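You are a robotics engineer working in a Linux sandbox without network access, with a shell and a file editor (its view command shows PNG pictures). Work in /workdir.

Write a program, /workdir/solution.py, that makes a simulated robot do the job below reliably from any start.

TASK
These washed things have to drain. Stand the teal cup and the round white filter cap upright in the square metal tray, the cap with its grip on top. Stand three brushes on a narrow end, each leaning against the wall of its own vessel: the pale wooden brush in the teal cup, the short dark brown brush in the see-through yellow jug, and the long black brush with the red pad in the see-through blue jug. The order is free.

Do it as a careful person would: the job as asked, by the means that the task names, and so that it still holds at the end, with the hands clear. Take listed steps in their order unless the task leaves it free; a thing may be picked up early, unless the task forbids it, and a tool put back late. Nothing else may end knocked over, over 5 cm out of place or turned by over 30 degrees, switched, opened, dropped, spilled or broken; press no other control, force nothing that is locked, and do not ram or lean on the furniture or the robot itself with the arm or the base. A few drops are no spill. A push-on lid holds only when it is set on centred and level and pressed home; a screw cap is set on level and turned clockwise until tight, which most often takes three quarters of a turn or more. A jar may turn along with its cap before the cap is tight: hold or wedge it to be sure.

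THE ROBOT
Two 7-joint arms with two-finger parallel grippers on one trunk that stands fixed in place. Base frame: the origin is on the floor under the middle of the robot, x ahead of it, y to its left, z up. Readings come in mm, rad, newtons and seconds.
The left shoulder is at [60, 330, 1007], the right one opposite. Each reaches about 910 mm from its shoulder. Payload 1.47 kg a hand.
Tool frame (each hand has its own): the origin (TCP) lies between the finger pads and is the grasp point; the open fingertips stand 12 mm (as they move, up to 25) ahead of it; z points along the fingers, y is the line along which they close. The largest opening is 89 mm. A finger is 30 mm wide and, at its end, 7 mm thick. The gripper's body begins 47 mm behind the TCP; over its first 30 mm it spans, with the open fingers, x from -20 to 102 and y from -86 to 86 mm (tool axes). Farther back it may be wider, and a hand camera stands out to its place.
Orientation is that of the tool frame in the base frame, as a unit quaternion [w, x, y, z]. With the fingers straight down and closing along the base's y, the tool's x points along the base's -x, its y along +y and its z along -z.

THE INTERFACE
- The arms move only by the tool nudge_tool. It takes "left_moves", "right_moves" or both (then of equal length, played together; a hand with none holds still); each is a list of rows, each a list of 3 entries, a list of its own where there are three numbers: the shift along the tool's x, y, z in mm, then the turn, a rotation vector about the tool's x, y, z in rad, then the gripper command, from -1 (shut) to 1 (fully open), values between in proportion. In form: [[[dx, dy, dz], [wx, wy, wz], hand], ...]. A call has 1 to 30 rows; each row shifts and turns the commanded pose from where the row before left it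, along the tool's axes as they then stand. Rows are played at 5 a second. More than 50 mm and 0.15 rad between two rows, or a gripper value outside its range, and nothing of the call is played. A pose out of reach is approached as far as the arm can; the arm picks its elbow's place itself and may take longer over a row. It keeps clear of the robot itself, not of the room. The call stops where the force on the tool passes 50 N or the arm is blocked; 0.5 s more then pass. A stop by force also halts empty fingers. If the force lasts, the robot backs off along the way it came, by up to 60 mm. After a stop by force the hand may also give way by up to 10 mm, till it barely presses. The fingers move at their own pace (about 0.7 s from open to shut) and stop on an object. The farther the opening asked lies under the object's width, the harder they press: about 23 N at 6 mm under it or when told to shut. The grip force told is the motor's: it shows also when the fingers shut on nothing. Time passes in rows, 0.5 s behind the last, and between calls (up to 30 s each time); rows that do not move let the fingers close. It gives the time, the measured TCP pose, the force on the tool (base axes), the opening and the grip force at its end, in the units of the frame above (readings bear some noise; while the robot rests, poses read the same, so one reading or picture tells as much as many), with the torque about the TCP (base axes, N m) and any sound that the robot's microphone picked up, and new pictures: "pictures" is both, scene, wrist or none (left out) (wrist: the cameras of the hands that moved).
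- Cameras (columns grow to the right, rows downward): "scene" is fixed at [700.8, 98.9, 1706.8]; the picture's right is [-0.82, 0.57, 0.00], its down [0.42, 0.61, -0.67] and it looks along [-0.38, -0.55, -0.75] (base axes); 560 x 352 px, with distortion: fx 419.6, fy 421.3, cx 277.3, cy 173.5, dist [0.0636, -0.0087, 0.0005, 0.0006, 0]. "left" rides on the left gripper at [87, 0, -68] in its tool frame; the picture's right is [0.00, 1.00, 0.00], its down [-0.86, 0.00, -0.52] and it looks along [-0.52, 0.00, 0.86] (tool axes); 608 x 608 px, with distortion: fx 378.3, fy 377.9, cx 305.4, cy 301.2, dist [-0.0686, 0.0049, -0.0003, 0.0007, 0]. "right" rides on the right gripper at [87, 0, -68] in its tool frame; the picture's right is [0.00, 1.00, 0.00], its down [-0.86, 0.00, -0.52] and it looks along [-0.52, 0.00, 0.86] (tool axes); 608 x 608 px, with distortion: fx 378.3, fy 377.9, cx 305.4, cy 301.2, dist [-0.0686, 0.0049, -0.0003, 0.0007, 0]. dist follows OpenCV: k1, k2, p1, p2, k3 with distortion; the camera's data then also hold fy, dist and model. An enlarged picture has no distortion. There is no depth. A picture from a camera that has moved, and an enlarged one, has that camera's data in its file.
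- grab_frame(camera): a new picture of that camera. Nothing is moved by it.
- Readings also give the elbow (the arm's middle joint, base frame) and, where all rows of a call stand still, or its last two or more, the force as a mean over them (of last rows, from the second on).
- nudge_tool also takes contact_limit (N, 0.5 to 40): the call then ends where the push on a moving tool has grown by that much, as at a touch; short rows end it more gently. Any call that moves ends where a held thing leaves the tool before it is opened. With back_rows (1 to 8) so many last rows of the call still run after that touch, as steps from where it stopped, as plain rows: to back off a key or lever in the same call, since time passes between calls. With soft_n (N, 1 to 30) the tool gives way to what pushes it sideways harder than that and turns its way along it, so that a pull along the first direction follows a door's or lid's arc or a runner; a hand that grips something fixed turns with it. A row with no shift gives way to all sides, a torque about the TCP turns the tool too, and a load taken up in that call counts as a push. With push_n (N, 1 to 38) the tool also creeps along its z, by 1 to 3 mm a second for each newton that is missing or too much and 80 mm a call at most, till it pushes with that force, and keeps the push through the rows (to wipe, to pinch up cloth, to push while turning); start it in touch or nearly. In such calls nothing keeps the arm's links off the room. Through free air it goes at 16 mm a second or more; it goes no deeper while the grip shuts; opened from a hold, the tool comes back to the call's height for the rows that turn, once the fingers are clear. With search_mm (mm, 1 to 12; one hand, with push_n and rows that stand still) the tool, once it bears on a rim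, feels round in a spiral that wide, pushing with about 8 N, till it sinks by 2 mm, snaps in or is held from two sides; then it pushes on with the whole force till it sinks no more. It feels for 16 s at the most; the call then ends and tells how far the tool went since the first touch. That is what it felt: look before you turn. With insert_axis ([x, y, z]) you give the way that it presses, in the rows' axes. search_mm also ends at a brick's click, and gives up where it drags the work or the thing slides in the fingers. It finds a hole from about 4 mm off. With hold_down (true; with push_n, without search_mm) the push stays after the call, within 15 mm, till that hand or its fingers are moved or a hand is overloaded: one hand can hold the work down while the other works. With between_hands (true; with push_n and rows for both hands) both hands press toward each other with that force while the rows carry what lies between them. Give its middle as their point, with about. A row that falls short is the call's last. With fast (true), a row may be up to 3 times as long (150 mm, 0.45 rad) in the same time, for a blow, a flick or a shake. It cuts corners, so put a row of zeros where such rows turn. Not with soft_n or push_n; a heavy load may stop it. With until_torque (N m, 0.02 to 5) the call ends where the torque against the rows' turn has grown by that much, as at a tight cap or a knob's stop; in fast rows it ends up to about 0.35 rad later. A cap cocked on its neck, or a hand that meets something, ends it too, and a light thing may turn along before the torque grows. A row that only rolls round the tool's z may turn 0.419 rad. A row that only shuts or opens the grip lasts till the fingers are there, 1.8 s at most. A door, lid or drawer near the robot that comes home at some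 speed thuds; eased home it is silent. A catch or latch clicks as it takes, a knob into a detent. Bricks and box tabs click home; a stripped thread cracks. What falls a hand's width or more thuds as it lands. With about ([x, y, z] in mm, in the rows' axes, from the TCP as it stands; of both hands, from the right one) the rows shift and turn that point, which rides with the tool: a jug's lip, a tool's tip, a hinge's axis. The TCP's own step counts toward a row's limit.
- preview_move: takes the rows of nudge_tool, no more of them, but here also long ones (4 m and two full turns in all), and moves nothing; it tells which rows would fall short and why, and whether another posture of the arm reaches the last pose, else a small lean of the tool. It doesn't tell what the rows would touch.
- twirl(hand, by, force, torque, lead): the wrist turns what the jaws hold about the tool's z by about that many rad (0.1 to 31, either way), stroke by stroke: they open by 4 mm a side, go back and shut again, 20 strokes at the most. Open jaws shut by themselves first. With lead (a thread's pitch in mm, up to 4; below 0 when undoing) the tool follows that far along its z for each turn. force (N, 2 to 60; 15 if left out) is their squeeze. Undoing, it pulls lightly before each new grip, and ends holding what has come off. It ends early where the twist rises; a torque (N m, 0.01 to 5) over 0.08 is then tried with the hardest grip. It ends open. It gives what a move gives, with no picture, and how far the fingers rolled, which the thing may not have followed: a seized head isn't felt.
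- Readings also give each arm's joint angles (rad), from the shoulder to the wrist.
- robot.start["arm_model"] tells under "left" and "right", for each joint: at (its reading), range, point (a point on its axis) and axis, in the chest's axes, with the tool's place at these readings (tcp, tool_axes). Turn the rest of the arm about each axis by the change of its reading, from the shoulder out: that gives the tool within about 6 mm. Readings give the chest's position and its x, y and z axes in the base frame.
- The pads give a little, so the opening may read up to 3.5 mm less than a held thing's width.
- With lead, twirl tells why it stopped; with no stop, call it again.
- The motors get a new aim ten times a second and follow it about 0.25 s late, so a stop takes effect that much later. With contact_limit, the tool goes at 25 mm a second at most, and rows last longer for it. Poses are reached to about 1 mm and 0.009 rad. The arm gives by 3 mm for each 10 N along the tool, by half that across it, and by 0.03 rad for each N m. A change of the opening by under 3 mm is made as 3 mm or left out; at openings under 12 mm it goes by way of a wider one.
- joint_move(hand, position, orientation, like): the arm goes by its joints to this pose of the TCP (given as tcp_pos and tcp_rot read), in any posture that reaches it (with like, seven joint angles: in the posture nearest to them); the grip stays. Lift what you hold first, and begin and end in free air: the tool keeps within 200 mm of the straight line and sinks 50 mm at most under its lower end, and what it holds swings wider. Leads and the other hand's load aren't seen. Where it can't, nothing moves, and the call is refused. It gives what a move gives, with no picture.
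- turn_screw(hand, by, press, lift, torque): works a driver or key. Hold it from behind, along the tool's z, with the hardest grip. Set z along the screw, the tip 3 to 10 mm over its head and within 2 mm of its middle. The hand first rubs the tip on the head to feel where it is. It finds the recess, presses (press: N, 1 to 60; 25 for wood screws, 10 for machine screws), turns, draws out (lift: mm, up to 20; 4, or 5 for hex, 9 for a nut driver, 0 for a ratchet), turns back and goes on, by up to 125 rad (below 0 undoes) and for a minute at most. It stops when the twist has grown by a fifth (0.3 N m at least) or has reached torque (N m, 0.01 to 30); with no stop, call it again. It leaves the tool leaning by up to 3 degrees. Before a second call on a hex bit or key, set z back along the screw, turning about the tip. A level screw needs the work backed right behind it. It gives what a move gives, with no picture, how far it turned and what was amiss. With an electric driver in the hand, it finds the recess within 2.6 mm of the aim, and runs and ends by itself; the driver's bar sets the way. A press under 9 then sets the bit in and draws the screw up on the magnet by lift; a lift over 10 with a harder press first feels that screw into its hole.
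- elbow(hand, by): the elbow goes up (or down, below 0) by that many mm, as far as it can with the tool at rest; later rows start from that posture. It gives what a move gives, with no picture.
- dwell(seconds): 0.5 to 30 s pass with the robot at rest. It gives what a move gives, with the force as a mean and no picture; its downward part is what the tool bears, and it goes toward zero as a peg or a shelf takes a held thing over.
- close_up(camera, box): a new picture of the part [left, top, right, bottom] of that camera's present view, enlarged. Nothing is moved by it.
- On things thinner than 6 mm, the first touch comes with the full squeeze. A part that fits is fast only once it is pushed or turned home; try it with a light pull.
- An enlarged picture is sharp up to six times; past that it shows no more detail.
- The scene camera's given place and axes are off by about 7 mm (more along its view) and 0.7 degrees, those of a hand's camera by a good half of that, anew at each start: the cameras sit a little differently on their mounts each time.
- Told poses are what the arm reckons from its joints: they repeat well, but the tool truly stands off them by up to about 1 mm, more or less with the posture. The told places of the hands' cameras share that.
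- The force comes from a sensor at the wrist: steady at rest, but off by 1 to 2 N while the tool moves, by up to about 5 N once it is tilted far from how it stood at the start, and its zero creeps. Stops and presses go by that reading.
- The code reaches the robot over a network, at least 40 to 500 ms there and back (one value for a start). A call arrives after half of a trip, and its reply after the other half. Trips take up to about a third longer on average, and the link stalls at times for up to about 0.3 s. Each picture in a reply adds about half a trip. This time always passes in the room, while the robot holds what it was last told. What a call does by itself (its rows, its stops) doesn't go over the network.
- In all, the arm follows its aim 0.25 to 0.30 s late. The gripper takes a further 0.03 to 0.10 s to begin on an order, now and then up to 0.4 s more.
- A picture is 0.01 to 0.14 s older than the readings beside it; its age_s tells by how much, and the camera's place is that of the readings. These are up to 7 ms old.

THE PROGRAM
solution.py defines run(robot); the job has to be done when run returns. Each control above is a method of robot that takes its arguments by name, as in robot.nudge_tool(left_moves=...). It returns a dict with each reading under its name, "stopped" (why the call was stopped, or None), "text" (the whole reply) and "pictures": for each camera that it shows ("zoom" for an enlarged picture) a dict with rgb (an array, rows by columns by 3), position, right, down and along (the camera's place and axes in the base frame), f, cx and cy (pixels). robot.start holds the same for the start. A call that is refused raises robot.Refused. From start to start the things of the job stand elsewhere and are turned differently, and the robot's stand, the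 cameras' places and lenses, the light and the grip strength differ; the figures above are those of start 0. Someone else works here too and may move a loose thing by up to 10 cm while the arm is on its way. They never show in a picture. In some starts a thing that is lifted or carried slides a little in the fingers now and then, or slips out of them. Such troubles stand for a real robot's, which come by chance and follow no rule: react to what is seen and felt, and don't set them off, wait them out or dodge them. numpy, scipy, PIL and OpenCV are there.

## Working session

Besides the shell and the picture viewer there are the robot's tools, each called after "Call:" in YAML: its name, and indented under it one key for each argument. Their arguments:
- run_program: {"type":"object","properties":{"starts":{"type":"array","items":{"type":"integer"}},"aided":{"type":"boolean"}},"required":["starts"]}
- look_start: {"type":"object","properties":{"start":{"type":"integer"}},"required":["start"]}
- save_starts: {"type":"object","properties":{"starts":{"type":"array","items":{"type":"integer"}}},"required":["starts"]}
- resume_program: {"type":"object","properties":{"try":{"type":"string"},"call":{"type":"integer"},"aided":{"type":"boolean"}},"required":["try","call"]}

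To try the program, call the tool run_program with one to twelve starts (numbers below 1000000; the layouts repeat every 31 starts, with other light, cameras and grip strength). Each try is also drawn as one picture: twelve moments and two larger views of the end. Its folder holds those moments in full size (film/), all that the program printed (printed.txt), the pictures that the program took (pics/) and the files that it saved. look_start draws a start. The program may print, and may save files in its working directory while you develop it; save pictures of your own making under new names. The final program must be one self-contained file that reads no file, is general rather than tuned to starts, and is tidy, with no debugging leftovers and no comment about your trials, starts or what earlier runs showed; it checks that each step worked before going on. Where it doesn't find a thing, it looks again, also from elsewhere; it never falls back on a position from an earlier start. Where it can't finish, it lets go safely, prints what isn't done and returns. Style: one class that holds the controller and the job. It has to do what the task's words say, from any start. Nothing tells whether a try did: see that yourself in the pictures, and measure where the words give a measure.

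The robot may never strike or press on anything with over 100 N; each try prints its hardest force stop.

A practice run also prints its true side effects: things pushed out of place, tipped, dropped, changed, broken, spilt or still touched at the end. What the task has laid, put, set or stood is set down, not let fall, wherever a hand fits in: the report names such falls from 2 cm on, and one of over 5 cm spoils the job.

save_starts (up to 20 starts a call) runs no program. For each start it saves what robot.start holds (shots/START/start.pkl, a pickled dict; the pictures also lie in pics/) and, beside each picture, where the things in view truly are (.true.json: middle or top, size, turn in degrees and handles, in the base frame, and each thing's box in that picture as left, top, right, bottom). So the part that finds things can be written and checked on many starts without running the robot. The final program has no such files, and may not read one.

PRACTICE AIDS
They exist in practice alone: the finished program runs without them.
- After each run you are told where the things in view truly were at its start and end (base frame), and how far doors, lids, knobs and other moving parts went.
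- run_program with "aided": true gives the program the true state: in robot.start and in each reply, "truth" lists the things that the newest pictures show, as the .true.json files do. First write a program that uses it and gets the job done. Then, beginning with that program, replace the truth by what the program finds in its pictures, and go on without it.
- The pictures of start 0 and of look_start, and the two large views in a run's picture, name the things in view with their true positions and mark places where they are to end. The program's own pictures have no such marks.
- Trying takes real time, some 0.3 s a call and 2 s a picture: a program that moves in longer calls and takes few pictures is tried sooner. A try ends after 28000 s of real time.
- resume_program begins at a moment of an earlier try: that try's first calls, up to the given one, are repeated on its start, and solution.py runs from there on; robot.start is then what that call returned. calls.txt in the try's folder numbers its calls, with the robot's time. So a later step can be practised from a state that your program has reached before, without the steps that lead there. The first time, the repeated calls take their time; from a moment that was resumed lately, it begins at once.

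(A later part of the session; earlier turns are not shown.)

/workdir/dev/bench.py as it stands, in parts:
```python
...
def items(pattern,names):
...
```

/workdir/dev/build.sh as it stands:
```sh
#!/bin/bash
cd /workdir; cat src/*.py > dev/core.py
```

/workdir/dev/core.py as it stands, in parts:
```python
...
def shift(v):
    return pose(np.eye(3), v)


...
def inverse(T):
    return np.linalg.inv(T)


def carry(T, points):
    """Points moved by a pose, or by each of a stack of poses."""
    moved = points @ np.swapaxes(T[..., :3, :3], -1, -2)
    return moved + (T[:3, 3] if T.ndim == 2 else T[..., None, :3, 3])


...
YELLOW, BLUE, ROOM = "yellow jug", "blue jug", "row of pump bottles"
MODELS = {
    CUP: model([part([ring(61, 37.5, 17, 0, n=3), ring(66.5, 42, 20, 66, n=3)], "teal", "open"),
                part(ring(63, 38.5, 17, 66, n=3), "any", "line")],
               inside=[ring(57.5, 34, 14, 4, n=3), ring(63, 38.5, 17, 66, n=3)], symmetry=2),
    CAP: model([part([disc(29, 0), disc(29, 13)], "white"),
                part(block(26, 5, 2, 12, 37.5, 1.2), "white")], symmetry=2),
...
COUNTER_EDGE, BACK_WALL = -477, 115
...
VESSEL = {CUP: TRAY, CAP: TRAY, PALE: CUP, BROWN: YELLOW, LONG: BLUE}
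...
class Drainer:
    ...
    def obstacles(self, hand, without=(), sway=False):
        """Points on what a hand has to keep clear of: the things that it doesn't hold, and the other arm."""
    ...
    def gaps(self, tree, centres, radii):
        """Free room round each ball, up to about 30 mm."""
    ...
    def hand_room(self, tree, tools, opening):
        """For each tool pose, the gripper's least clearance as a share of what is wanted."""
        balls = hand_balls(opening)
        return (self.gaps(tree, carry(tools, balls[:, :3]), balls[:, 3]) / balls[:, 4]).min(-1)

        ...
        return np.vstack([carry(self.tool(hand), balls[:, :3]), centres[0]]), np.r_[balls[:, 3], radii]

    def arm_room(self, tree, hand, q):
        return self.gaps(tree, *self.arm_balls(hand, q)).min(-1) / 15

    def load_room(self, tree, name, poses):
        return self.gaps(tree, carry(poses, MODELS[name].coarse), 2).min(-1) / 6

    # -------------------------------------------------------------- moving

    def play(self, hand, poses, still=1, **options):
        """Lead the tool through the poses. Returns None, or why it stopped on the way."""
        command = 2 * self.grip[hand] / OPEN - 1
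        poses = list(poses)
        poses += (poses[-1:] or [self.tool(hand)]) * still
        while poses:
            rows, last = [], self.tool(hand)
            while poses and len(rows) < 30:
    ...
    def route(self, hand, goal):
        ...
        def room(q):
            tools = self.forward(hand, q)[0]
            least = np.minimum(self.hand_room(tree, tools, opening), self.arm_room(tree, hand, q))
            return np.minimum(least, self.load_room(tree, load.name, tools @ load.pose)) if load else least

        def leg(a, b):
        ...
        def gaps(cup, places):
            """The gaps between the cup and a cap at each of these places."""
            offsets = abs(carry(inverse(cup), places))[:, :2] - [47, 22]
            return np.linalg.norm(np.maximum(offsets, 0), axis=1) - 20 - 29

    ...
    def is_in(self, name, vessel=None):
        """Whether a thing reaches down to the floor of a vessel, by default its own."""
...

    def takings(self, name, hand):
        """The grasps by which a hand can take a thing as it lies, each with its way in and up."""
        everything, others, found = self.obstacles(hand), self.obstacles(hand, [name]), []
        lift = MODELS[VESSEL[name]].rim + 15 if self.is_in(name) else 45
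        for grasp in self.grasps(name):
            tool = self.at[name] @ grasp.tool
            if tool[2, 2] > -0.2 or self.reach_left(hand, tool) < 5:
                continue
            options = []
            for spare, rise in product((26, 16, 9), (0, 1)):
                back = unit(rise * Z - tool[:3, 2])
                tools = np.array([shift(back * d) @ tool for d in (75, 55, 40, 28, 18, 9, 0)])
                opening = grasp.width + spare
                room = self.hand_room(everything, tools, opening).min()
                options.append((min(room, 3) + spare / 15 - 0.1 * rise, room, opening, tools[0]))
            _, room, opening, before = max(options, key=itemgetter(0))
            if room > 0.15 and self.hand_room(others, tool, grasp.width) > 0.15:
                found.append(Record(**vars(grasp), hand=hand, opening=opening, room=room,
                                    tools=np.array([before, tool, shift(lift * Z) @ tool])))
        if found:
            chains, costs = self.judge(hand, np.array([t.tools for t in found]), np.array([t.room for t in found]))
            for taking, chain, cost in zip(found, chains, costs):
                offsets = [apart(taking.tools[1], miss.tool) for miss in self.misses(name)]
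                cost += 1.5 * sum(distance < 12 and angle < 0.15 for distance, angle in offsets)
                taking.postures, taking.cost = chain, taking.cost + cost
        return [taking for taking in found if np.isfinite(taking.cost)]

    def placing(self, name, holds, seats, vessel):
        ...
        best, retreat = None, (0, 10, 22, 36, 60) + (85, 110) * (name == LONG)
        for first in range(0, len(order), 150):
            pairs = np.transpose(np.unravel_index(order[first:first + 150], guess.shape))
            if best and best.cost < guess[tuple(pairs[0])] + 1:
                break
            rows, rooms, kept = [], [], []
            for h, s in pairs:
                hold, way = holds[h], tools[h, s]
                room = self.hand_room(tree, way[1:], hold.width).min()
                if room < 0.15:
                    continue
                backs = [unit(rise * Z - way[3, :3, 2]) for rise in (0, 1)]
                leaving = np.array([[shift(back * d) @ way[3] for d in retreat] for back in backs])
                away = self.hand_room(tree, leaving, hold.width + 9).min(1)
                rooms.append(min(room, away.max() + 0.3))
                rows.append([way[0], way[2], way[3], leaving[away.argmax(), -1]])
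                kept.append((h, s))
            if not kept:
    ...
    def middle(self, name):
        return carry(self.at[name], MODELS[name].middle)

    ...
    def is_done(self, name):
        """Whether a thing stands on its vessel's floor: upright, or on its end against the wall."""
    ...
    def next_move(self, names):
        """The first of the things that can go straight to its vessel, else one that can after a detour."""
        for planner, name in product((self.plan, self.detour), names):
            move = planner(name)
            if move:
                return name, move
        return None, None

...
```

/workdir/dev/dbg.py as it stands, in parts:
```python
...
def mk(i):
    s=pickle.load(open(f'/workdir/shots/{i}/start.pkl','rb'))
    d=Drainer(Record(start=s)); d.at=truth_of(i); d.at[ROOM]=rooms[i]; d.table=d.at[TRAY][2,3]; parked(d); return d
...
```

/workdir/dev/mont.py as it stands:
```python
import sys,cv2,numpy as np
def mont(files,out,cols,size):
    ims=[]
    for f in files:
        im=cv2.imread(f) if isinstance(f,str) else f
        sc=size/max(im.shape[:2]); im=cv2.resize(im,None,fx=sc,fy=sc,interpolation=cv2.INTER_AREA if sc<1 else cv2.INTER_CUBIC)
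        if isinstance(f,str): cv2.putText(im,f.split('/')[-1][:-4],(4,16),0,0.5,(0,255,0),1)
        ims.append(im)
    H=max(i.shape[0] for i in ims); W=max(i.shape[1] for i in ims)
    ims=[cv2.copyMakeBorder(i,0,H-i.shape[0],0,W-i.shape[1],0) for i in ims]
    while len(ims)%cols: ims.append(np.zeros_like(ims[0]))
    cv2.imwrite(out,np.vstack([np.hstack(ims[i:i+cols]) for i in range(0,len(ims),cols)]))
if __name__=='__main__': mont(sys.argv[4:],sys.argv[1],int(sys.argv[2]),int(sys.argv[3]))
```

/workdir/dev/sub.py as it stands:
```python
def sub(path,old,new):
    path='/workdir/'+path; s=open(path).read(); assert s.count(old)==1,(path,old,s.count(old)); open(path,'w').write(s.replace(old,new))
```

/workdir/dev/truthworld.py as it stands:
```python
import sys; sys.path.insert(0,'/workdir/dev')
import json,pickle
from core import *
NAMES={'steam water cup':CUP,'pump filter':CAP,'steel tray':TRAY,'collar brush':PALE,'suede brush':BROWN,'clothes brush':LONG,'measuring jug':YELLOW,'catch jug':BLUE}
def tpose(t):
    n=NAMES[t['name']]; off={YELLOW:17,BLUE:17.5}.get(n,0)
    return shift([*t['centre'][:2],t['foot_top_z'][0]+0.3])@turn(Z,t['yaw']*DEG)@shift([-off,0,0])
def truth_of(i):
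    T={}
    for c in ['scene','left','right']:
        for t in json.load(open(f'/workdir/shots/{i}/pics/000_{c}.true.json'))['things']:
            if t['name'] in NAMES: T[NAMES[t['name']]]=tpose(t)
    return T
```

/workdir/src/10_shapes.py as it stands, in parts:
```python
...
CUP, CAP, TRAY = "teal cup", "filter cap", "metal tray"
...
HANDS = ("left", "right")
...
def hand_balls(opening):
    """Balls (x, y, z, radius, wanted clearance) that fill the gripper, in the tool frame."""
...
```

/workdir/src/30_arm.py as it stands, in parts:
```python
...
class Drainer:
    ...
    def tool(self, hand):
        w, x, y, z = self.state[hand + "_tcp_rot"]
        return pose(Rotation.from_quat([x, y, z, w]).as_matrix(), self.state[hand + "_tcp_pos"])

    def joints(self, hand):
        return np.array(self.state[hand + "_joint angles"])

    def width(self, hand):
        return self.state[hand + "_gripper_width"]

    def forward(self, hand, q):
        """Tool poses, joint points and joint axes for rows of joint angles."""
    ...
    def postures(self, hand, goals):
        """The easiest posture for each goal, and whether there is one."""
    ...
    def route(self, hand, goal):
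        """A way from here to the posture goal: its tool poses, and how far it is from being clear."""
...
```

```bash
cd /workdir; cp -r src dev/src_v5; cat > /tmp/e.py <<'EOF'
from sub import sub
sub('src/50_plan.py','''    def takings(self, name, hand):
        """The grasps by which a hand can take a thing as it lies, each with its way in and up."""
        everything, others, found = self.obstacles(hand), self.obstacles(hand, [name]), []
        lift = MODELS[VESSEL[name]].rim + 15 if self.is_in(name) else 45
''','''    def lifted(self, name, tool, width, tree):
        """The tool's pose with a thing lifted clear. From near the counter's edge it goes inward, if there is room."""
        if self.is_in(name):
            return shift((MODELS[VESSEL[name]].rim + 15) * Z) @ tool
        inward = np.clip(100 - self.inset(self.middle(name)), 0, 60) * self.at[ROOM][:3, 0]
        for share in (1, 0.5):
            way = np.array([shift(k * (45 * Z + share * inward)) for k in (0.4, 0.7, 1)])
            if min(*self.hand_room(tree, way @ tool, width), *self.load_room(tree, name, way @ self.at[name])) > 1.5:
                return way[-1] @ tool
        return shift(45 * Z) @ tool

    def takings(self, name, hand):
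        """The grasps by which a hand can take a thing as it lies, each with its way in and up."""
        everything, others, found = self.obstacles(hand), self.obstacles(hand, [name]), []
''')
sub('src/50_plan.py','tools=np.array([before, tool, shift(lift * Z) @ tool])))','tools=np.array([before, tool, self.lifted(name, tool, grasp.width, others)])))')
sub('src/30_arm.py','''    # -------------------------------------------------------------- moving
''','''    def inset(self, places):
        """How far places lie inside the counter's front edge."""
        return carry(inverse(self.at[ROOM]), places)[..., 0] - COUNTER_EDGE

    # -------------------------------------------------------------- moving
''')
sub('src/30_arm.py','''            return np.minimum(least, self.load_room(tree, load.name, tools @ load.pose)) if load else least
''','''            if load is None:
                return least
            inset = self.inset(carry(tools @ load.pose, MODELS[load.name].middle[None])[:, 0])
            over_counter = np.maximum(inset / 20, 2.3)  # a mild wish, which yields to the need for clearance
            return np.min([least, self.load_room(tree, load.name, tools @ load.pose), over_counter], axis=0)
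''')
EOF
PYTHONPATH=dev python /tmp/e.py; bash dev/build.sh; awk 'length>120' dev/core.py; cd dev; (python offedge.py $(seq 0 15) > /tmp/a.txt &  python offedge.py $(seq 16 30) > /tmp/b.txt; wait); cat /tmp/a.txt /tmp/b.txt
```

```text
0 tealr4.4 162/162/162; filtr2.3 127/127/-149 b1.8; paler1.2 20/80/80; darkr2.6 171/171/135; longr1.1 53/100/100; 
1 tealr5.9 164/164/164; filtr2.8 72/100/100; paler2.0 82/100/100; darkr2.4 127/127/127; longl1.2 54/100/100; 
2 tealr6.1 169/169/169; filtr2.8 58/100/100; paler1.8 89/100/100; darkl2.2 210/210/147; longl1.2 59/100/100; 
3 tealr6.3 167/167/167; filtr2.8 57/79/79; paler1.3 130/130/130; darkl2.0 179/179/179; longr1.4 57/100/96; 
4 tealr7.6 169/169/169; filtr5.4 37/97/97; paler1.0 88/100/100; darkl1.7 154/154/149; longl1.2 24/84/84; 
5 tealr8.9 170/170/170; filtr1.6 69/100/100; paler4.1 88/100/100; darkl5.4 137/137/120; longl1.3 60/100/100; 
6 tealr5.9 168/168/168; filtr2.5 48/100/100; paler2.0 87/100/100; darkl1.9 159/159/159; longr1.4 58/100/100; 
7 tealr6.7 164/164/164; filtr2.6 88/100/100; paler1.0 12/72/72; darkl1.9 168/168/168; longl1.2 55/100/100; 
8 tealr6.3 166/166/166; filtr2.8 91/100/100; paler1.2 85/100/100; darkl1.7 131/131/131; longl1.2 57/100/100; 
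9 tealr6.2 168/168/168; filtr2.7 97/100/100; paler1.4 88/100/100; darkl1.9 159/159/159; longl1.2 58/100/100; 
10 tealr4.7 170/170/170; filtr2.5 27/87/87; paler2.0 90/100/100; darkr2.7 167/167/167; longr1.3 60/100/74; 
11 tealr6.3 165/165/165; filtr2.7 86/100/100; paler1.5 79/100/100; darkl2.1 192/192/192; longl1.2 55/100/100; 
12 tealr8.6 167/167/167; filtr1.8 70/100/100; paler3.1 52/100/100; darkl6.3 177/177/117; longl1.4 58/100/100; 
13 tealr5.9 169/169/169; filtr2.4 110/110/110; paler0.9 25/85/85; darkl1.9 157/157/157; longl1.2 59/100/100; 
14 tealr7.5 168/168/168; filtr1.7 136/136/136; paler0.9 31/91/91; darkl1.8 177/177/177; longr1.1 57/100/100; 
15 teall6.1 169/169/169; filtl2.4 46/100/100; palel0.9 88/94/94; darkl2.6 174/174/130 b2.9; longl1.6 59/100/100; 
16 tealr7.3 170/170/170; filtr1.5 87/100/100; paler0.9 13/73/73; darkl2.1 169/169/169; longl1.3 54/100/100; 
17 tealr6.0 173/173/173; filtr2.9 24/84/84; paler1.5 72/100/100; darkl2.0 225/225/225; longl1.2 80/100/100; 
18 teall5.7 168/168/168; filtl2.7 21/51/51; palel1.1 114/114/114; longl1.7 59/100/100; dark*l4.8 165/165/130; darkl4.0 192/192/172; 
19 tealr5.8 164/164/164; filtr2.0 58/100/100; paler1.7 81/100/100; darkl2.0 184/184/184; longl1.1 54/100/100; 
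20 tealr5.9 168/168/168; filtr2.8 63/100/100; paler1.4 80/90/90; darkl2.4 198/198/198; longl1.3 45/100/100; 
21 tealr5.8 181/181/181; filtr2.3 57/100/100; paler1.1 89/100/100; darkl1.7 158/158/151; longl1.1 60/100/100; 
22 tealr5.8 170/170/170; filtr2.8 130/130/130; paler1.9 92/100/100; darkl1.9 164/164/164; longl1.2 61/100/100; 
23 tealr5.8 166/166/166; filtr1.8 90/100/100; paler1.5 81/91/91; darkl1.9 177/177/177; longl1.1 54/100/100; 
24 tealr4.8 168/168/168; filtr2.4 134/134/134; paler6.0 91/100/100; darkr2.0 152/152/151; longr1.0 58/100/100; 
25 tealr6.4 160/160/160; filtr5.8 79/100/100; paler1.7 41/100/100; longl1.2 52/100/100; dark*l2.1 188/188/72; darkl2.6 72/100/100; 
26 tealr6.9 170/170/170; filtr2.6 101/101/101; paler1.3 52/100/100; darkl2.1 154/154/154; longl1.2 59/100/100; 
27 tealr7.5 167/167/167; filtr1.5 95/100/100; paler0.9 86/100/100; darkl2.0 141/141/128; longl1.2 57/100/100; 
28 tealr7.4 166/166/166; filtr1.9 65/100/100; paler0.9 93/100/100; darkl2.1 157/157/157; longl1.5 56/100/100; 
29 tealr5.9 167/167/167; filtr2.3 114/114/114; paler1.5 85/100/100; darkl2.2 204/204/204; longl1.3 56/100/100; 
30 tealr5.7 171/171/171; filtr2.0 53/100/100; paler1.5 81/91/91; darkl1.9 180/180/180; longr1.1 55/100/100; 
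```

```bash
cd /workdir; cat > /tmp/e.py <<'EOF'
from sub import sub
sub('src/30_arm.py','''            if load is None:
                return least
            inset = self.inset(carry(tools @ load.pose, MODELS[load.name].middle[None])[:, 0])
            over_counter = np.maximum(inset / 20, 2.3)  # a mild wish, which yields to the need for clearance
            return np.min([least, self.load_room(tree, load.name, tools @ load.pose), over_counter], axis=0)
''','''            return np.minimum(least, self.load_room(tree, load.name, tools @ load.pose)) if load else least
''')
EOF
PYTHONPATH=dev python /tmp/e.py; bash dev/build.sh; cd dev; cat > /tmp/r.py <<'EOF'
from dbg import *
import time
def setq(d,h,q,w):
    T=d.forward(h,[q])[0][0]; x,y,z,s=Rotation.from_matrix(T[:3,:3]).as_quat()
    d.state={**d.state,h+'_joint angles':list(q),h+'_tcp_pos':list(T[:3,3]),h+'_tcp_rot':[s,x,y,z],h+'_gripper_width':w}
np.set_printoptions(precision=2,suppress=True,linewidth=200)
for i,who in ((0,CAP),(15,'dark')):
    d=mk(i)
    for k in range(8):
        todo=[n for n,v in VESSEL.items() if not d.is_done(n) and (v!=CUP or d.is_done(CUP))]
        n,m=d.next_move(todo)
        if not m: break
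        h=m.hold.hand; st=d.state; setq(d,h,m.hold.postures[-1],m.hold.width)
        d.load=Record(name=n,hand=h,width=m.hold.width,riders={},pose=inverse(m.hold.tool))
        t=time.time(); tools,bad=d.route(h,m.postures[0]); t=time.time()-t
        if n.startswith(who):
            print(i,n,h,bad,t); print(m.hold.postures[-1],m.postures[0]); print(tools[0,:3,3],tools[-1,:3,3], 'other',d.tool(HANDS[1-HANDS.index(h)])[:3,3], d.table)
            tree=d.obstacles(h,sway=True)
            print(d.hand_room(tree,tools,m.hold.width)[::4]); print(d.load_room(tree,n,tools@d.load.pose)[::4]); print(tools[::8,:3,3].round())
        d.load=None; d.state=st; d.at[n]=getattr(m.seat,'settled',m.seat.way[2])
EOF
PYTHONPATH=. python /tmp/r.py; cat dbg.py
```

```text
import os; os.environ['OMP_NUM_THREADS']='1'; os.environ['OPENBLAS_NUM_THREADS']='1'
from truthworld import *
rooms=pickle.load(open('/workdir/dev/rooms.pkl','rb'))
np.set_printoptions(precision=2,suppress=True,linewidth=200)
def parked(d):
    d.state=dict(d.state)
    for h in HANDS:
        g=frame(-Y,-Z,d.arms[h].shoulder*[1,1,0]+[270,0,d.table+330]); x,y,z,w=Rotation.from_matrix(g[:3,:3]).as_quat()
        d.state.update({h+'_tcp_pos':g[:3,3],h+'_tcp_rot':[w,x,y,z],h+'_joint angles':d.postures(h,g[None])[0][0]})
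def mk(i):
    s=pickle.load(open(f'/workdir/shots/{i}/start.pkl','rb'))
    d=Drainer(Record(start=s)); d.at=truth_of(i); d.at[ROOM]=rooms[i]; d.table=d.at[TRAY][2,3]; parked(d); return d
from mont import mont
import time,glob
def err(n,T,G):
    E=inverse(G)@T; a=np.arctan2(E[1,0],E[0,0])/DEG; p=360/MODELS[n].symmetry
    return np.r_[(T-G)[:2,3],(a+p/2)%p-p/2]
def overlay(d,v,poses=None,box=None,zoom=1):
    im=(255*(v.rgb[:,:,::-1]/255.)**.75).astype('u1').copy(); im[v.free==0]=im[v.free==0]//2+np.uint8([60,0,60]); poses=poses or d.at
    if zoom!=1: im=cv2.resize(im,None,fx=zoom,fy=zoom,interpolation=cv2.INTER_CUBIC)
    for n in poses:
        P,N,I=d.visible(v,d.eye(v),n,poses)
        if len(P)>5:
            o,l,sc=edge_offsets(v,MODELS[n],P,N,I,3); g=l*np.exp(-.5*(o/(1+sc))**2)
            for p,k in zip((project(v,P)+.5)*zoom-.5,g): cv2.circle(im,np.round(p*8).astype(int),8,(0,255,0) if k>.3 else (0,0,255),-1,cv2.LINE_AA,3)
    return im
def mkv(d,l):
    d.state={**d.state,**l['state']}; v=d.view(l['picture'],l['camera']); p=l['picture']; v.rgb=p['rgb']
    if 'dist' in p:
        K=lambda fy:np.array([[p['f'],0,p['cx']],[0,fy,p['cy']],[0,0,1]]); v.rgb=cv2.undistort(p['rgb'],K(p['fy']),np.array(p['dist']),None,K(p['f']))
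    return vTraceback (most recent call last):
  File "/tmp/r.py", line 1, in <module>
    from dbg import *
  File "/workdir/dev/dbg.py", line 2, in <module>
    from truthworld import *
  File "/workdir/dev/truthworld.py", line 3, in <module>
    from core import *
  File "/workdir/dev/core.py", line 17, in <module>
    import cv2
ModuleNotFoundError: No module named 'cv2'
```

```bash
cd /workdir/dev; PYTHONPATH=.:$PYTHONPATH python /tmp/r.py
```

```text
0 filter cap right 1.7524681064517729 1.4672846794128418
[-0.85 -0.25 -0.    2.21 -0.03  1.35 -0.18] [-0.71  0.36  0.    1.42  0.16  1.45  1.07]
[ 289.35 -604.83  989.2 ] [ 509.48 -665.14 1018.2 ] other [ 329.97  330.09 1230.3 ] 900.3
[3.1  3.1  3.1  3.1  3.1  3.1  3.1  3.1  3.1  3.1  3.1  3.1  3.1  3.1  3.1  3.1  3.1  3.1  3.1  3.1  3.1  3.1  3.1  3.1  3.1  3.1  3.1  3.1  2.86 1.02 0.2  0.08 0.4 ]
[2.96 5.72 4.31 4.66 5.58 6.24 6.63 6.76 6.92 7.17 7.17 7.17 7.17 7.17 7.17 7.17 7.17 7.17 7.17 7.17 7.17 7.17 7.17 7.17 7.17 7.17 7.17 7.17 7.17 7.17 7.17 6.52 4.1 ]
[[ 289. -605.  989.]
 [ 263. -572. 1009.]
 [ 236. -539. 1022.]
 [ 210. -506. 1028.]
 [ 184. -475. 1028.]
 [ 159. -446. 1022.]
 [ 137. -420. 1011.]
 [ 117. -398.  996.]
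 [ 125. -400. 1017.]
 [ 164. -428. 1066.]
 [ 212. -464. 1104.]
 [ 268. -506. 1129.]
 [ 329. -550. 1137.]
 [ 393. -593. 1129.]
 [ 457. -634. 1104.]
 [ 509. -665. 1068.]
 [ 510. -666. 1032.]]
15 dark brown brush left 0.13110065365162216 1.4321746826171875
[-1.41 -0.19  0.04  2.46 -2.09 -0.88  1.2 ] [-1.28 -0.   -0.    1.71  0.52  1.34  1.7 ]
[324.46 589.02 987.26] [ 312.35  780.37 1121.22] other [ 329.8 -330.  1233.3] 903.3
[3.1 3.1 3.1 3.1 3.1 3.1 3.1 3.1 3.1 3.1 3.1 3.1 3.1 3.1 3.1 3.1 3.1 3.1 3.1 3.1 3.1 3.1 3.1 3.1 3.1 3.1 3.1 3.1 3.1 3.1 3.1 3.1 3.1 3.1 3.1 3.1 3.1]
[7.17 7.17 7.17 7.17 7.17 7.17 7.17 7.17 7.17 7.17 7.17 7.17 7.17 7.17 7.17 7.17 4.23 4.34 7.17 7.17 7.17 7.17 7.17 7.17 7.17 7.17 7.17 7.17 7.17 7.17 7.17 7.17 7.17 7.17 7.17 6.5  5.75]
[[ 324.  589.  987.]
 [ 327.  592. 1018.]
 [ 327.  592. 1047.]
 [ 325.  590. 1077.]
 [ 348.  641. 1127.]
 [ 336.  738. 1224.]
 [ 256.  803. 1300.]
 [ 149.  820. 1318.]
 [  72.  791. 1276.]
 [  61.  726. 1209.]
 [ 111.  635. 1165.]
 [ 175.  536. 1171.]
 [ 188.  570. 1176.]
 [ 203.  604. 1178.]
 [ 220.  638. 1176.]
 [ 239.  673. 1170.]
 [ 259.  706. 1160.]
 [ 281.  738. 1146.]
 [ 304.  769. 1129.]]
```

```bash
cd /workdir/dev; sed -n 185,284p ../src/10_shapes.py; cat > /tmp/r2.py <<'EOF'
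from dbg import *
d=mk(0)
n,m=d.next_move([CUP]); d.at[n]=m.seat.way[2]
n,m=d.next_move([CAP]); h=m.hold.hand
tree=d.obstacles(h,[CAP]); B=hand_balls(10)
print(m.tools[0])
for up in range(-50,120,10):
    T=shift(up*Z)@m.tools[0]; c=carry(T,B[:,:3]); g=d.gaps(tree,c,B[:,3]); k=(g/B[:,4]).argmin()
    p=tree.data[tree.query(c[k])[1]]
    print(up,g[k].round(1),B[k],carry(inverse(d.at[ROOM]),p))
EOF
PYTHONPATH=.:$PYTHONPATH python /tmp/r2.py
```

```text
def column(x, y, radius, height):
    return part([disc(radius, 0, (x, y)), disc(radius, height, (x, y))])


CUP, CAP, TRAY = "teal cup", "filter cap", "metal tray"
PALE, BROWN, LONG = "pale wooden brush", "dark brown brush", "long black brush"
YELLOW, BLUE, ROOM = "yellow jug", "blue jug", "row of pump bottles"

MODELS = {
    CUP: model([part([ring(61, 37.5, 17, 0, n=3), ring(66.5, 42, 20, 66, n=3)], "teal", "open"),
                part(ring(63, 38.5, 17, 66, n=3), "any", "line")],
               inside=[ring(57.5, 34, 14, 4, n=3), ring(63, 38.5, 17, 66, n=3)], symmetry=2),
    CAP: model([part([disc(29, 0), disc(29, 13)], "white"),
                part(block(26, 5, 2, 12, 37.5, 1.2), "white")], symmetry=2),
    TRAY: model([part([ring(98, 98, 15, 0), ring(99, 99, 18.5, 44)], "any", "open"),
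                 part(ring(98, 98, 17.5, 44), "any", "line")],
                inside=[ring(95, 95, 14, 4), ring(97, 97, 17, 44)], symmetry=4, step=3.5),
    PALE: short_brush(60, "tan"),
    BROWN: short_brush(50, "brown"),
    LONG: model([part([block(63.5, 29.5, 14, 0, 17.5, 3, (-59, 0)), block(3, 11, 3, 0, 17.5, 2, (15, 0))], "black"),
                 part(block(56, 11, 7, 0, 17, 2.6, (66, 0)), "black"),
                 part(box([-114, -24.5, 17], [-12, 24.5, 20]), "red")], wrapped=True),
    YELLOW: jug(38.5, 44, 100, 77, 25, 87, "yellow"),
    BLUE: jug(43.5, 49.5, 115, 84, 28, 100, "blue"),
}

# What else stands on the counter, seen from the middle pump bottle; x points to the wall.
MODELS[ROOM] = model(
    pump_bottle(180, "blue") + pump_bottle(0, "pink") + pump_bottle(-180, "any")
    + [column(-261, -351, 36, 55), column(19, -381, 46, 215), column(-102, -441, 46, 215),
       column(-221, -522, 46, 215), column(-391, -564, 46, 215), column(-165, 547, 56, 120),
       part(box([-250, 535, 0], [-200, 570, 115])), part(box([-175, 535, 150], [-145, 620, 270])),
       part(box([-310, 610, 0], [-20, 850, 310]))], step=7)
COUNTER_EDGE, BACK_WALL = -477, 115
CUPBOARD_FRONT, CUPBOARD_BOTTOM = -245, 590

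WORK_MIDDLE, WORK_HALF = np.array([-270, 100, 0]), (230, 460)  # the free part of the counter

VESSEL = {CUP: TRAY, CAP: TRAY, PALE: CUP, BROWN: YELLOW, LONG: BLUE}

# Ways to lean a brush: toward which wall of its vessel, with which side, by how many degrees, and a cost.
LEANS = {PALE: ((Y, -Z, 14, 0), (Y, Z, 22, 2), (Y, Y, 20, 3), (Y, -Y, 20, 3), (X, -Z, 14, 2)),
         BROWN: ((X, -Z, 15, 0), (X, Z, 22, 2), (X, Y, 20, 3), (X, -Y, 20, 3), (X, Y, 16, 6), (X, -Y, 16, 6)),
         LONG: ((X, -Z, 13, 0), (X, Z, 13, 0.2))}

# The room over the blue jug that the long brush may take up, however it settles.
SWAY = skin(np.vstack([disc(52, 115), disc(95, 215), disc(85, 240), disc(60, 250)]), 7)

# The other faces that a fallen thing may lie on, as turns in degrees.
FACES = {CUP: (86 * X, 180 * X), CAP: (134 * X, 95 * Y), LONG: (180 * X, 90 * X, -90 * X),
         PALE: (90 * X, 180 * X), BROWN: (90 * X, 180 * X)}

# Ways to lay a thing down: its roll at rest, and its tilt from that when it is let go.
LAYINGS = {CUP: [(0, tilt * X) for tilt in (0, 30, -30)],
           CAP: [(0, 40 * axis) for axis in (0 * X, X, -X, Y, -Y)],
           PALE: [(roll, 0 * X) for roll in (0, 90, -90, 180)],
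           BROWN: [(roll, 0 * X) for roll in (0, 90, -90, 180)],
           LONG: [(roll, 0 * X) for roll in (0, 180)]}

TRUST = 0.05  # the weight of one outline point; their errors are far from independent
PLAIN = 0.5  # a match that leaves no doubt
SEEN = 0.3  # the least match at which a thing counts as seen
GLIMPSED = 0.15  # the least match that confirms a thing where it is expected


# -------------------------------------------------------------------- hand

HANDS = ("left", "right")
OPEN = 89.0
HOVER = 14  # from this height over its seat, a thing is lowered by feel

# How far a camera's told place (mm) and axes (rad) may be off.
MOUNT_ERROR = {"scene": np.array([7, 7, 12, 0.012, 0.012, 0.012]),
               **{hand: np.array([4, 4, 6, 0.007, 0.007, 0.007]) for hand in HANDS}}


def fingertip(opening):
    """How far the fingertips stand ahead of the TCP."""
    return np.sqrt(55 ** 2 - max(opening / 2 - 9, 0) ** 2) - 30


def hand_balls(opening):
    """Balls (x, y, z, radius, wanted clearance) that fill the gripper, in the tool frame."""
    tip, y = fingertip(opening), opening / 2
    hinge = np.array([0, y + 10, tip - 46])
    knuckle = np.array([0, np.interp(opening, [0, 49, 89], [47, 66, 79]),
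                        np.interp(opening, [0, 49, 89], [-46, -54, -67])])
    side = [(x, y + 3.5, tip - z, 3.5, 3) for x in np.linspace(-13, 13, 5) for z in np.linspace(3, 37, 6)]
    side += [(x, y + 6.5, tip - z, 6, 3) for x in (-3.5, 3.5) for z in (14, 22, 30, 38)]
    side += [(*(hinge + [x, 0, 0]), 7, 4) for x in (-8, 0, 8)]
    side += [(*(hinge + (knuckle - hinge) * k), 9, 6) for k in (0.3, 0.55, 0.8, 1)]
    side += [(0, knuckle[1] - 14, knuckle[2] - 12, 9, 6), (-8, y, tip - 58, 8, 5), (8, y, tip - 58, 8, 5)]
    side += [(x, y, -59, 13, 7) for x in (-9, 9) for y in (9, 24, 39)]
    side += [(0, 12, -78, 26, 9), (0, 30, -78, 26, 9), (0, 25, -103, 31, 10), (0, 19, -128, 37, 10)]
    side = np.array(side)
    middle = [(0, 0, z, 43, 12) for z in (-160, -190, -220, -255)]
    middle += [(91, 0, -80, 20, 10), (72, 0, -100, 9, 8), (55, 0, -112, 9, 8),
               (-45, 0, -100, 23, 8), (0, -45, -165, 14, 10)]
    return np.vstack([side, side * [1, -1, 1, 1, 1], middle])
[[  -0.22   -0.97    0.04  509.48]
 [  -0.96    0.22    0.17 -665.14]
 [  -0.17    0.     -0.98 1018.2 ]
 [   0.      0.      0.      1.  ]]
-50 25.6 [ 91.   0. -80.  20.  10.] [ -48.   -161.71  128.19]
-40 25.6 [ 91.   0. -80.  20.  10.] [ -48.   -161.71  141.55]
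-30 25.8 [ 91.   0. -80.  20.  10.] [ -47.5 -159.3  147.2]
-20 20.2 [ -45.    0. -100.   23.    8.] [-124.   -7.  203.]
-10 19.1 [ 91.   0. -80.  20.  10.] [ -96.44 -174.56  203.  ]
0 11.4 [ 91.   0. -80.  20.  10.] [ -96.44 -174.56  203.  ]
10 5.3 [ 91.   0. -80.  20.  10.] [ -96.44 -174.56  203.  ]
20 2.4 [ 91.   0. -80.  20.  10.] [ -96.44 -174.56  203.  ]
30 0.8 [ 91.   0. -80.  20.  10.] [ -88.57 -173.    210.71]
40 1.0 [ 91.   0. -80.  20.  10.] [ -88.57 -173.    217.46]
50 2.0 [ 91.   0. -80.  20.  10.] [ -97.43 -173.    224.21]
60 4.6 [ 91.   0. -80.  20.  10.] [ -84.14 -173.    230.  ]
70 10.4 [ 91.   0. -80.  20.  10.] [ -84.14 -173.    230.  ]
80 18.0 [ 91.   0. -80.  20.  10.] [ -84.14 -173.    230.  ]
90 26.5 [ 91.   0. -80.  20.  10.] [ -84.14 -173.    230.  ]
100 31.0 [   0.  -45. -165.   14.   10.] [-87.26   0.26 230.  ]
110 31.0 [   0.  -45. -165.   14.   10.] [-87.26   0.26 230.  ]
```

```bash
cd /workdir; cat > /tmp/e.py <<'EOF'
from sub import sub
sub('src/50_plan.py','''                room = self.hand_room(tree, way[1:], hold.width).min()
''','''                arriving = np.array([shift(50 * Z) @ way[0], shift(25 * Z) @ way[0], *way])
                room = self.hand_room(tree, arriving, hold.width).min()
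''')
sub('src/30_arm.py','''    def inset(self, places):
        """How far places lie inside the counter's front edge."""
        return carry(inverse(self.at[ROOM]), places)[..., 0] - COUNTER_EDGE

''','')
sub('src/50_plan.py','''        inward = np.clip(100 - self.inset(self.middle(name)), 0, 60) * self.at[ROOM][:3, 0]
''','''        inset = carry(inverse(self.at[ROOM]), self.middle(name))[0] - COUNTER_EDGE
        inward = np.clip(100 - inset, 0, 60) * self.at[ROOM][:3, 0]
''')
EOF
PYTHONPATH=dev python /tmp/e.py; bash dev/build.sh; awk 'length>120' dev/core.py; cd dev; (python offedge.py $(seq 0 15) > /tmp/a.txt &  python offedge.py $(seq 16 30) > /tmp/b.txt; wait); cat /tmp/a.txt /tmp/b.txt
```

```text
0 tealr4.4 162/162/162; filtr2.6 127/127/127; paler1.2 20/80/80; darkr2.6 171/171/135; longr1.1 53/100/100; 
1 tealr5.9 164/164/164; filtr2.8 72/100/100; paler2.0 82/100/100; darkr2.4 127/127/127; longl1.2 54/100/100; 
2 tealr6.1 169/169/169; filtr2.8 58/100/100; paler1.8 89/100/100; darkl2.2 210/210/147; longl1.2 59/100/100; 
3 tealr6.3 167/167/167; filtr2.8 57/79/79; paler1.3 130/130/130; darkl2.0 179/179/179; longr1.4 57/100/96; 
4 tealr7.6 169/169/169; filtr5.4 37/97/97; paler1.0 88/100/100; darkl1.7 154/154/149; longl1.2 24/84/84; 
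5 tealr8.9 170/170/170; filtr1.6 69/100/100; paler4.1 88/100/100; darkl5.4 137/137/46; longl1.3 60/100/100; 
6 tealr5.9 168/168/168; filtr2.5 48/100/100; paler2.0 87/100/100; darkl1.9 159/159/159; longr1.4 58/100/100; 
7 tealr6.7 164/164/164; filtr2.6 88/100/100; paler1.0 12/72/72; darkl1.9 168/168/168; longl1.2 55/100/41; 
8 tealr6.3 166/166/166; filtr2.8 91/100/100; paler1.2 85/100/100; darkl1.7 131/131/131; longl1.2 57/100/100; 
9 tealr6.2 168/168/168; filtr2.7 97/100/100; paler1.4 88/100/100; darkl1.9 159/159/159; longl1.2 58/100/100; 
10 tealr4.7 170/170/170; filtr2.5 27/87/87; paler2.0 90/100/100; darkr2.7 167/167/167; longr1.3 60/100/74; 
11 tealr6.3 165/165/165; filtr2.7 86/100/100; paler1.5 79/100/100; darkl2.1 192/192/192; longl1.2 55/100/100; 
12 tealr8.6 167/167/167; filtr1.8 70/100/100; paler3.1 52/100/100; darkl6.3 177/177/117; longl1.4 58/100/100; 
13 tealr5.9 169/169/169; filtr2.4 110/110/110; paler0.9 25/85/85; darkl1.9 157/157/157; longl1.2 59/100/100; 
14 tealr7.5 168/168/168; filtr1.7 136/136/136; paler0.9 31/91/91; darkl1.8 177/177/177; longr1.1 57/100/100; 
15 teall6.1 169/169/169; filtl2.4 46/100/100; palel0.9 88/94/94; darkl2.6 174/174/11 b0.1; longl1.6 59/100/100; 
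16 tealr7.3 170/170/170; filtr1.5 87/100/100; paler0.9 13/73/73; darkl2.1 169/169/169; longl1.3 54/100/100; 
17 tealr6.0 173/173/173; filtr2.9 24/84/84; paler1.5 72/100/100; darkl2.0 225/225/225; longl1.2 80/100/100; 
18 teall5.7 168/168/168; filtl3.5 21/51/51; palel1.1 114/114/114; longl1.7 59/100/100; dark*l4.8 165/165/130; darkl4.0 192/192/172; 
19 tealr5.8 164/164/164; filtr2.0 58/100/100; paler1.7 81/100/100; darkl2.0 184/184/184; longl1.1 54/100/100; 
20 tealr5.9 168/168/168; filtr2.8 63/100/100; paler1.4 80/90/90; darkl2.4 198/198/198; longl1.3 45/100/100; 
21 tealr5.8 181/181/181; filtr2.4 57/100/100; paler1.1 89/100/100; darkl1.7 158/158/151; longl1.1 60/100/100; 
22 tealr5.8 170/170/170; filtr2.8 130/130/130; paler1.9 92/100/100; darkl1.9 164/164/164; longl1.2 61/100/100; 
23 tealr5.8 166/166/166; filtr1.8 90/100/100; paler1.5 81/91/91; darkl1.9 177/177/177; longl1.1 54/100/100; 
24 tealr4.8 168/168/168; filtr2.4 134/134/134; paler6.0 91/100/100; darkr2.0 152/152/151; longr1.0 58/100/100; 
25 tealr6.4 160/160/160; filtr5.8 79/100/100; paler1.7 41/100/100; longl1.2 52/100/100; dark*l2.1 188/188/72; darkl2.6 72/100/100; 
26 tealr6.9 170/170/170; filtr2.6 101/101/101; paler1.3 52/100/100; darkl2.1 154/154/154; longl1.2 59/100/100; 
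27 tealr7.5 167/167/167; filtr1.5 95/100/100; paler0.9 86/100/100; darkl2.0 141/141/128; longl1.2 57/100/100; 
28 tealr7.4 166/166/166; filtr1.9 65/100/100; paler0.9 93/100/100; darkl2.1 157/157/157; longl1.5 56/100/100; 
29 tealr5.9 167/167/167; filtr2.3 114/114/114; paler1.5 85/100/100; darkl2.2 204/204/204; longl1.3 56/100/100; 
30 tealr5.7 171/171/171; filtr2.0 53/100/100; paler1.5 81/91/91; darkl1.9 180/180/180; longr1.1 55/100/100; 
```

```bash
cd /workdir; cp dev/core.py solution.py; cp dev/core.py dev/final_v6.py; python -c "import ast;ast.parse(open('solution.py').read())"; diff dev/final_v5.py solution.py
```

```text
1090a1091,1102
>     def lifted(self, name, tool, width, tree):
>         """The tool's pose with a thing lifted clear. From near the counter's edge it goes inward, if there is room."""
>         if self.is_in(name):
>             return shift((MODELS[VESSEL[name]].rim + 15) * Z) @ tool
>         inset = carry(inverse(self.at[ROOM]), self.middle(name))[0] - COUNTER_EDGE
>         inward = np.clip(100 - inset, 0, 60) * self.at[ROOM][:3, 0]
>         for share in (1, 0.5):
>             way = np.array([shift(k * (45 * Z + share * inward)) for k in (0.4, 0.7, 1)])
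>             if min(*self.hand_room(tree, way @ tool, width), *self.load_room(tree, name, way @ self.at[name])) > 1.5:
>                 return way[-1] @ tool
>         return shift(45 * Z) @ tool
> 
1094d1105
<         lift = MODELS[VESSEL[name]].rim + 15 if self.is_in(name) else 45
1109c1120
<                                     tools=np.array([before, tool, shift(lift * Z) @ tool])))
---
>                                     tools=np.array([before, tool, self.lifted(name, tool, grasp.width, others)])))
1146c1157,1158
<                 room = self.hand_room(tree, way[1:], hold.width).min()
---
>                 arriving = np.array([shift(50 * Z) @ way[0], shift(25 * Z) @ way[0], *way])
>                 room = self.hand_room(tree, arriving, hold.width).min()
```

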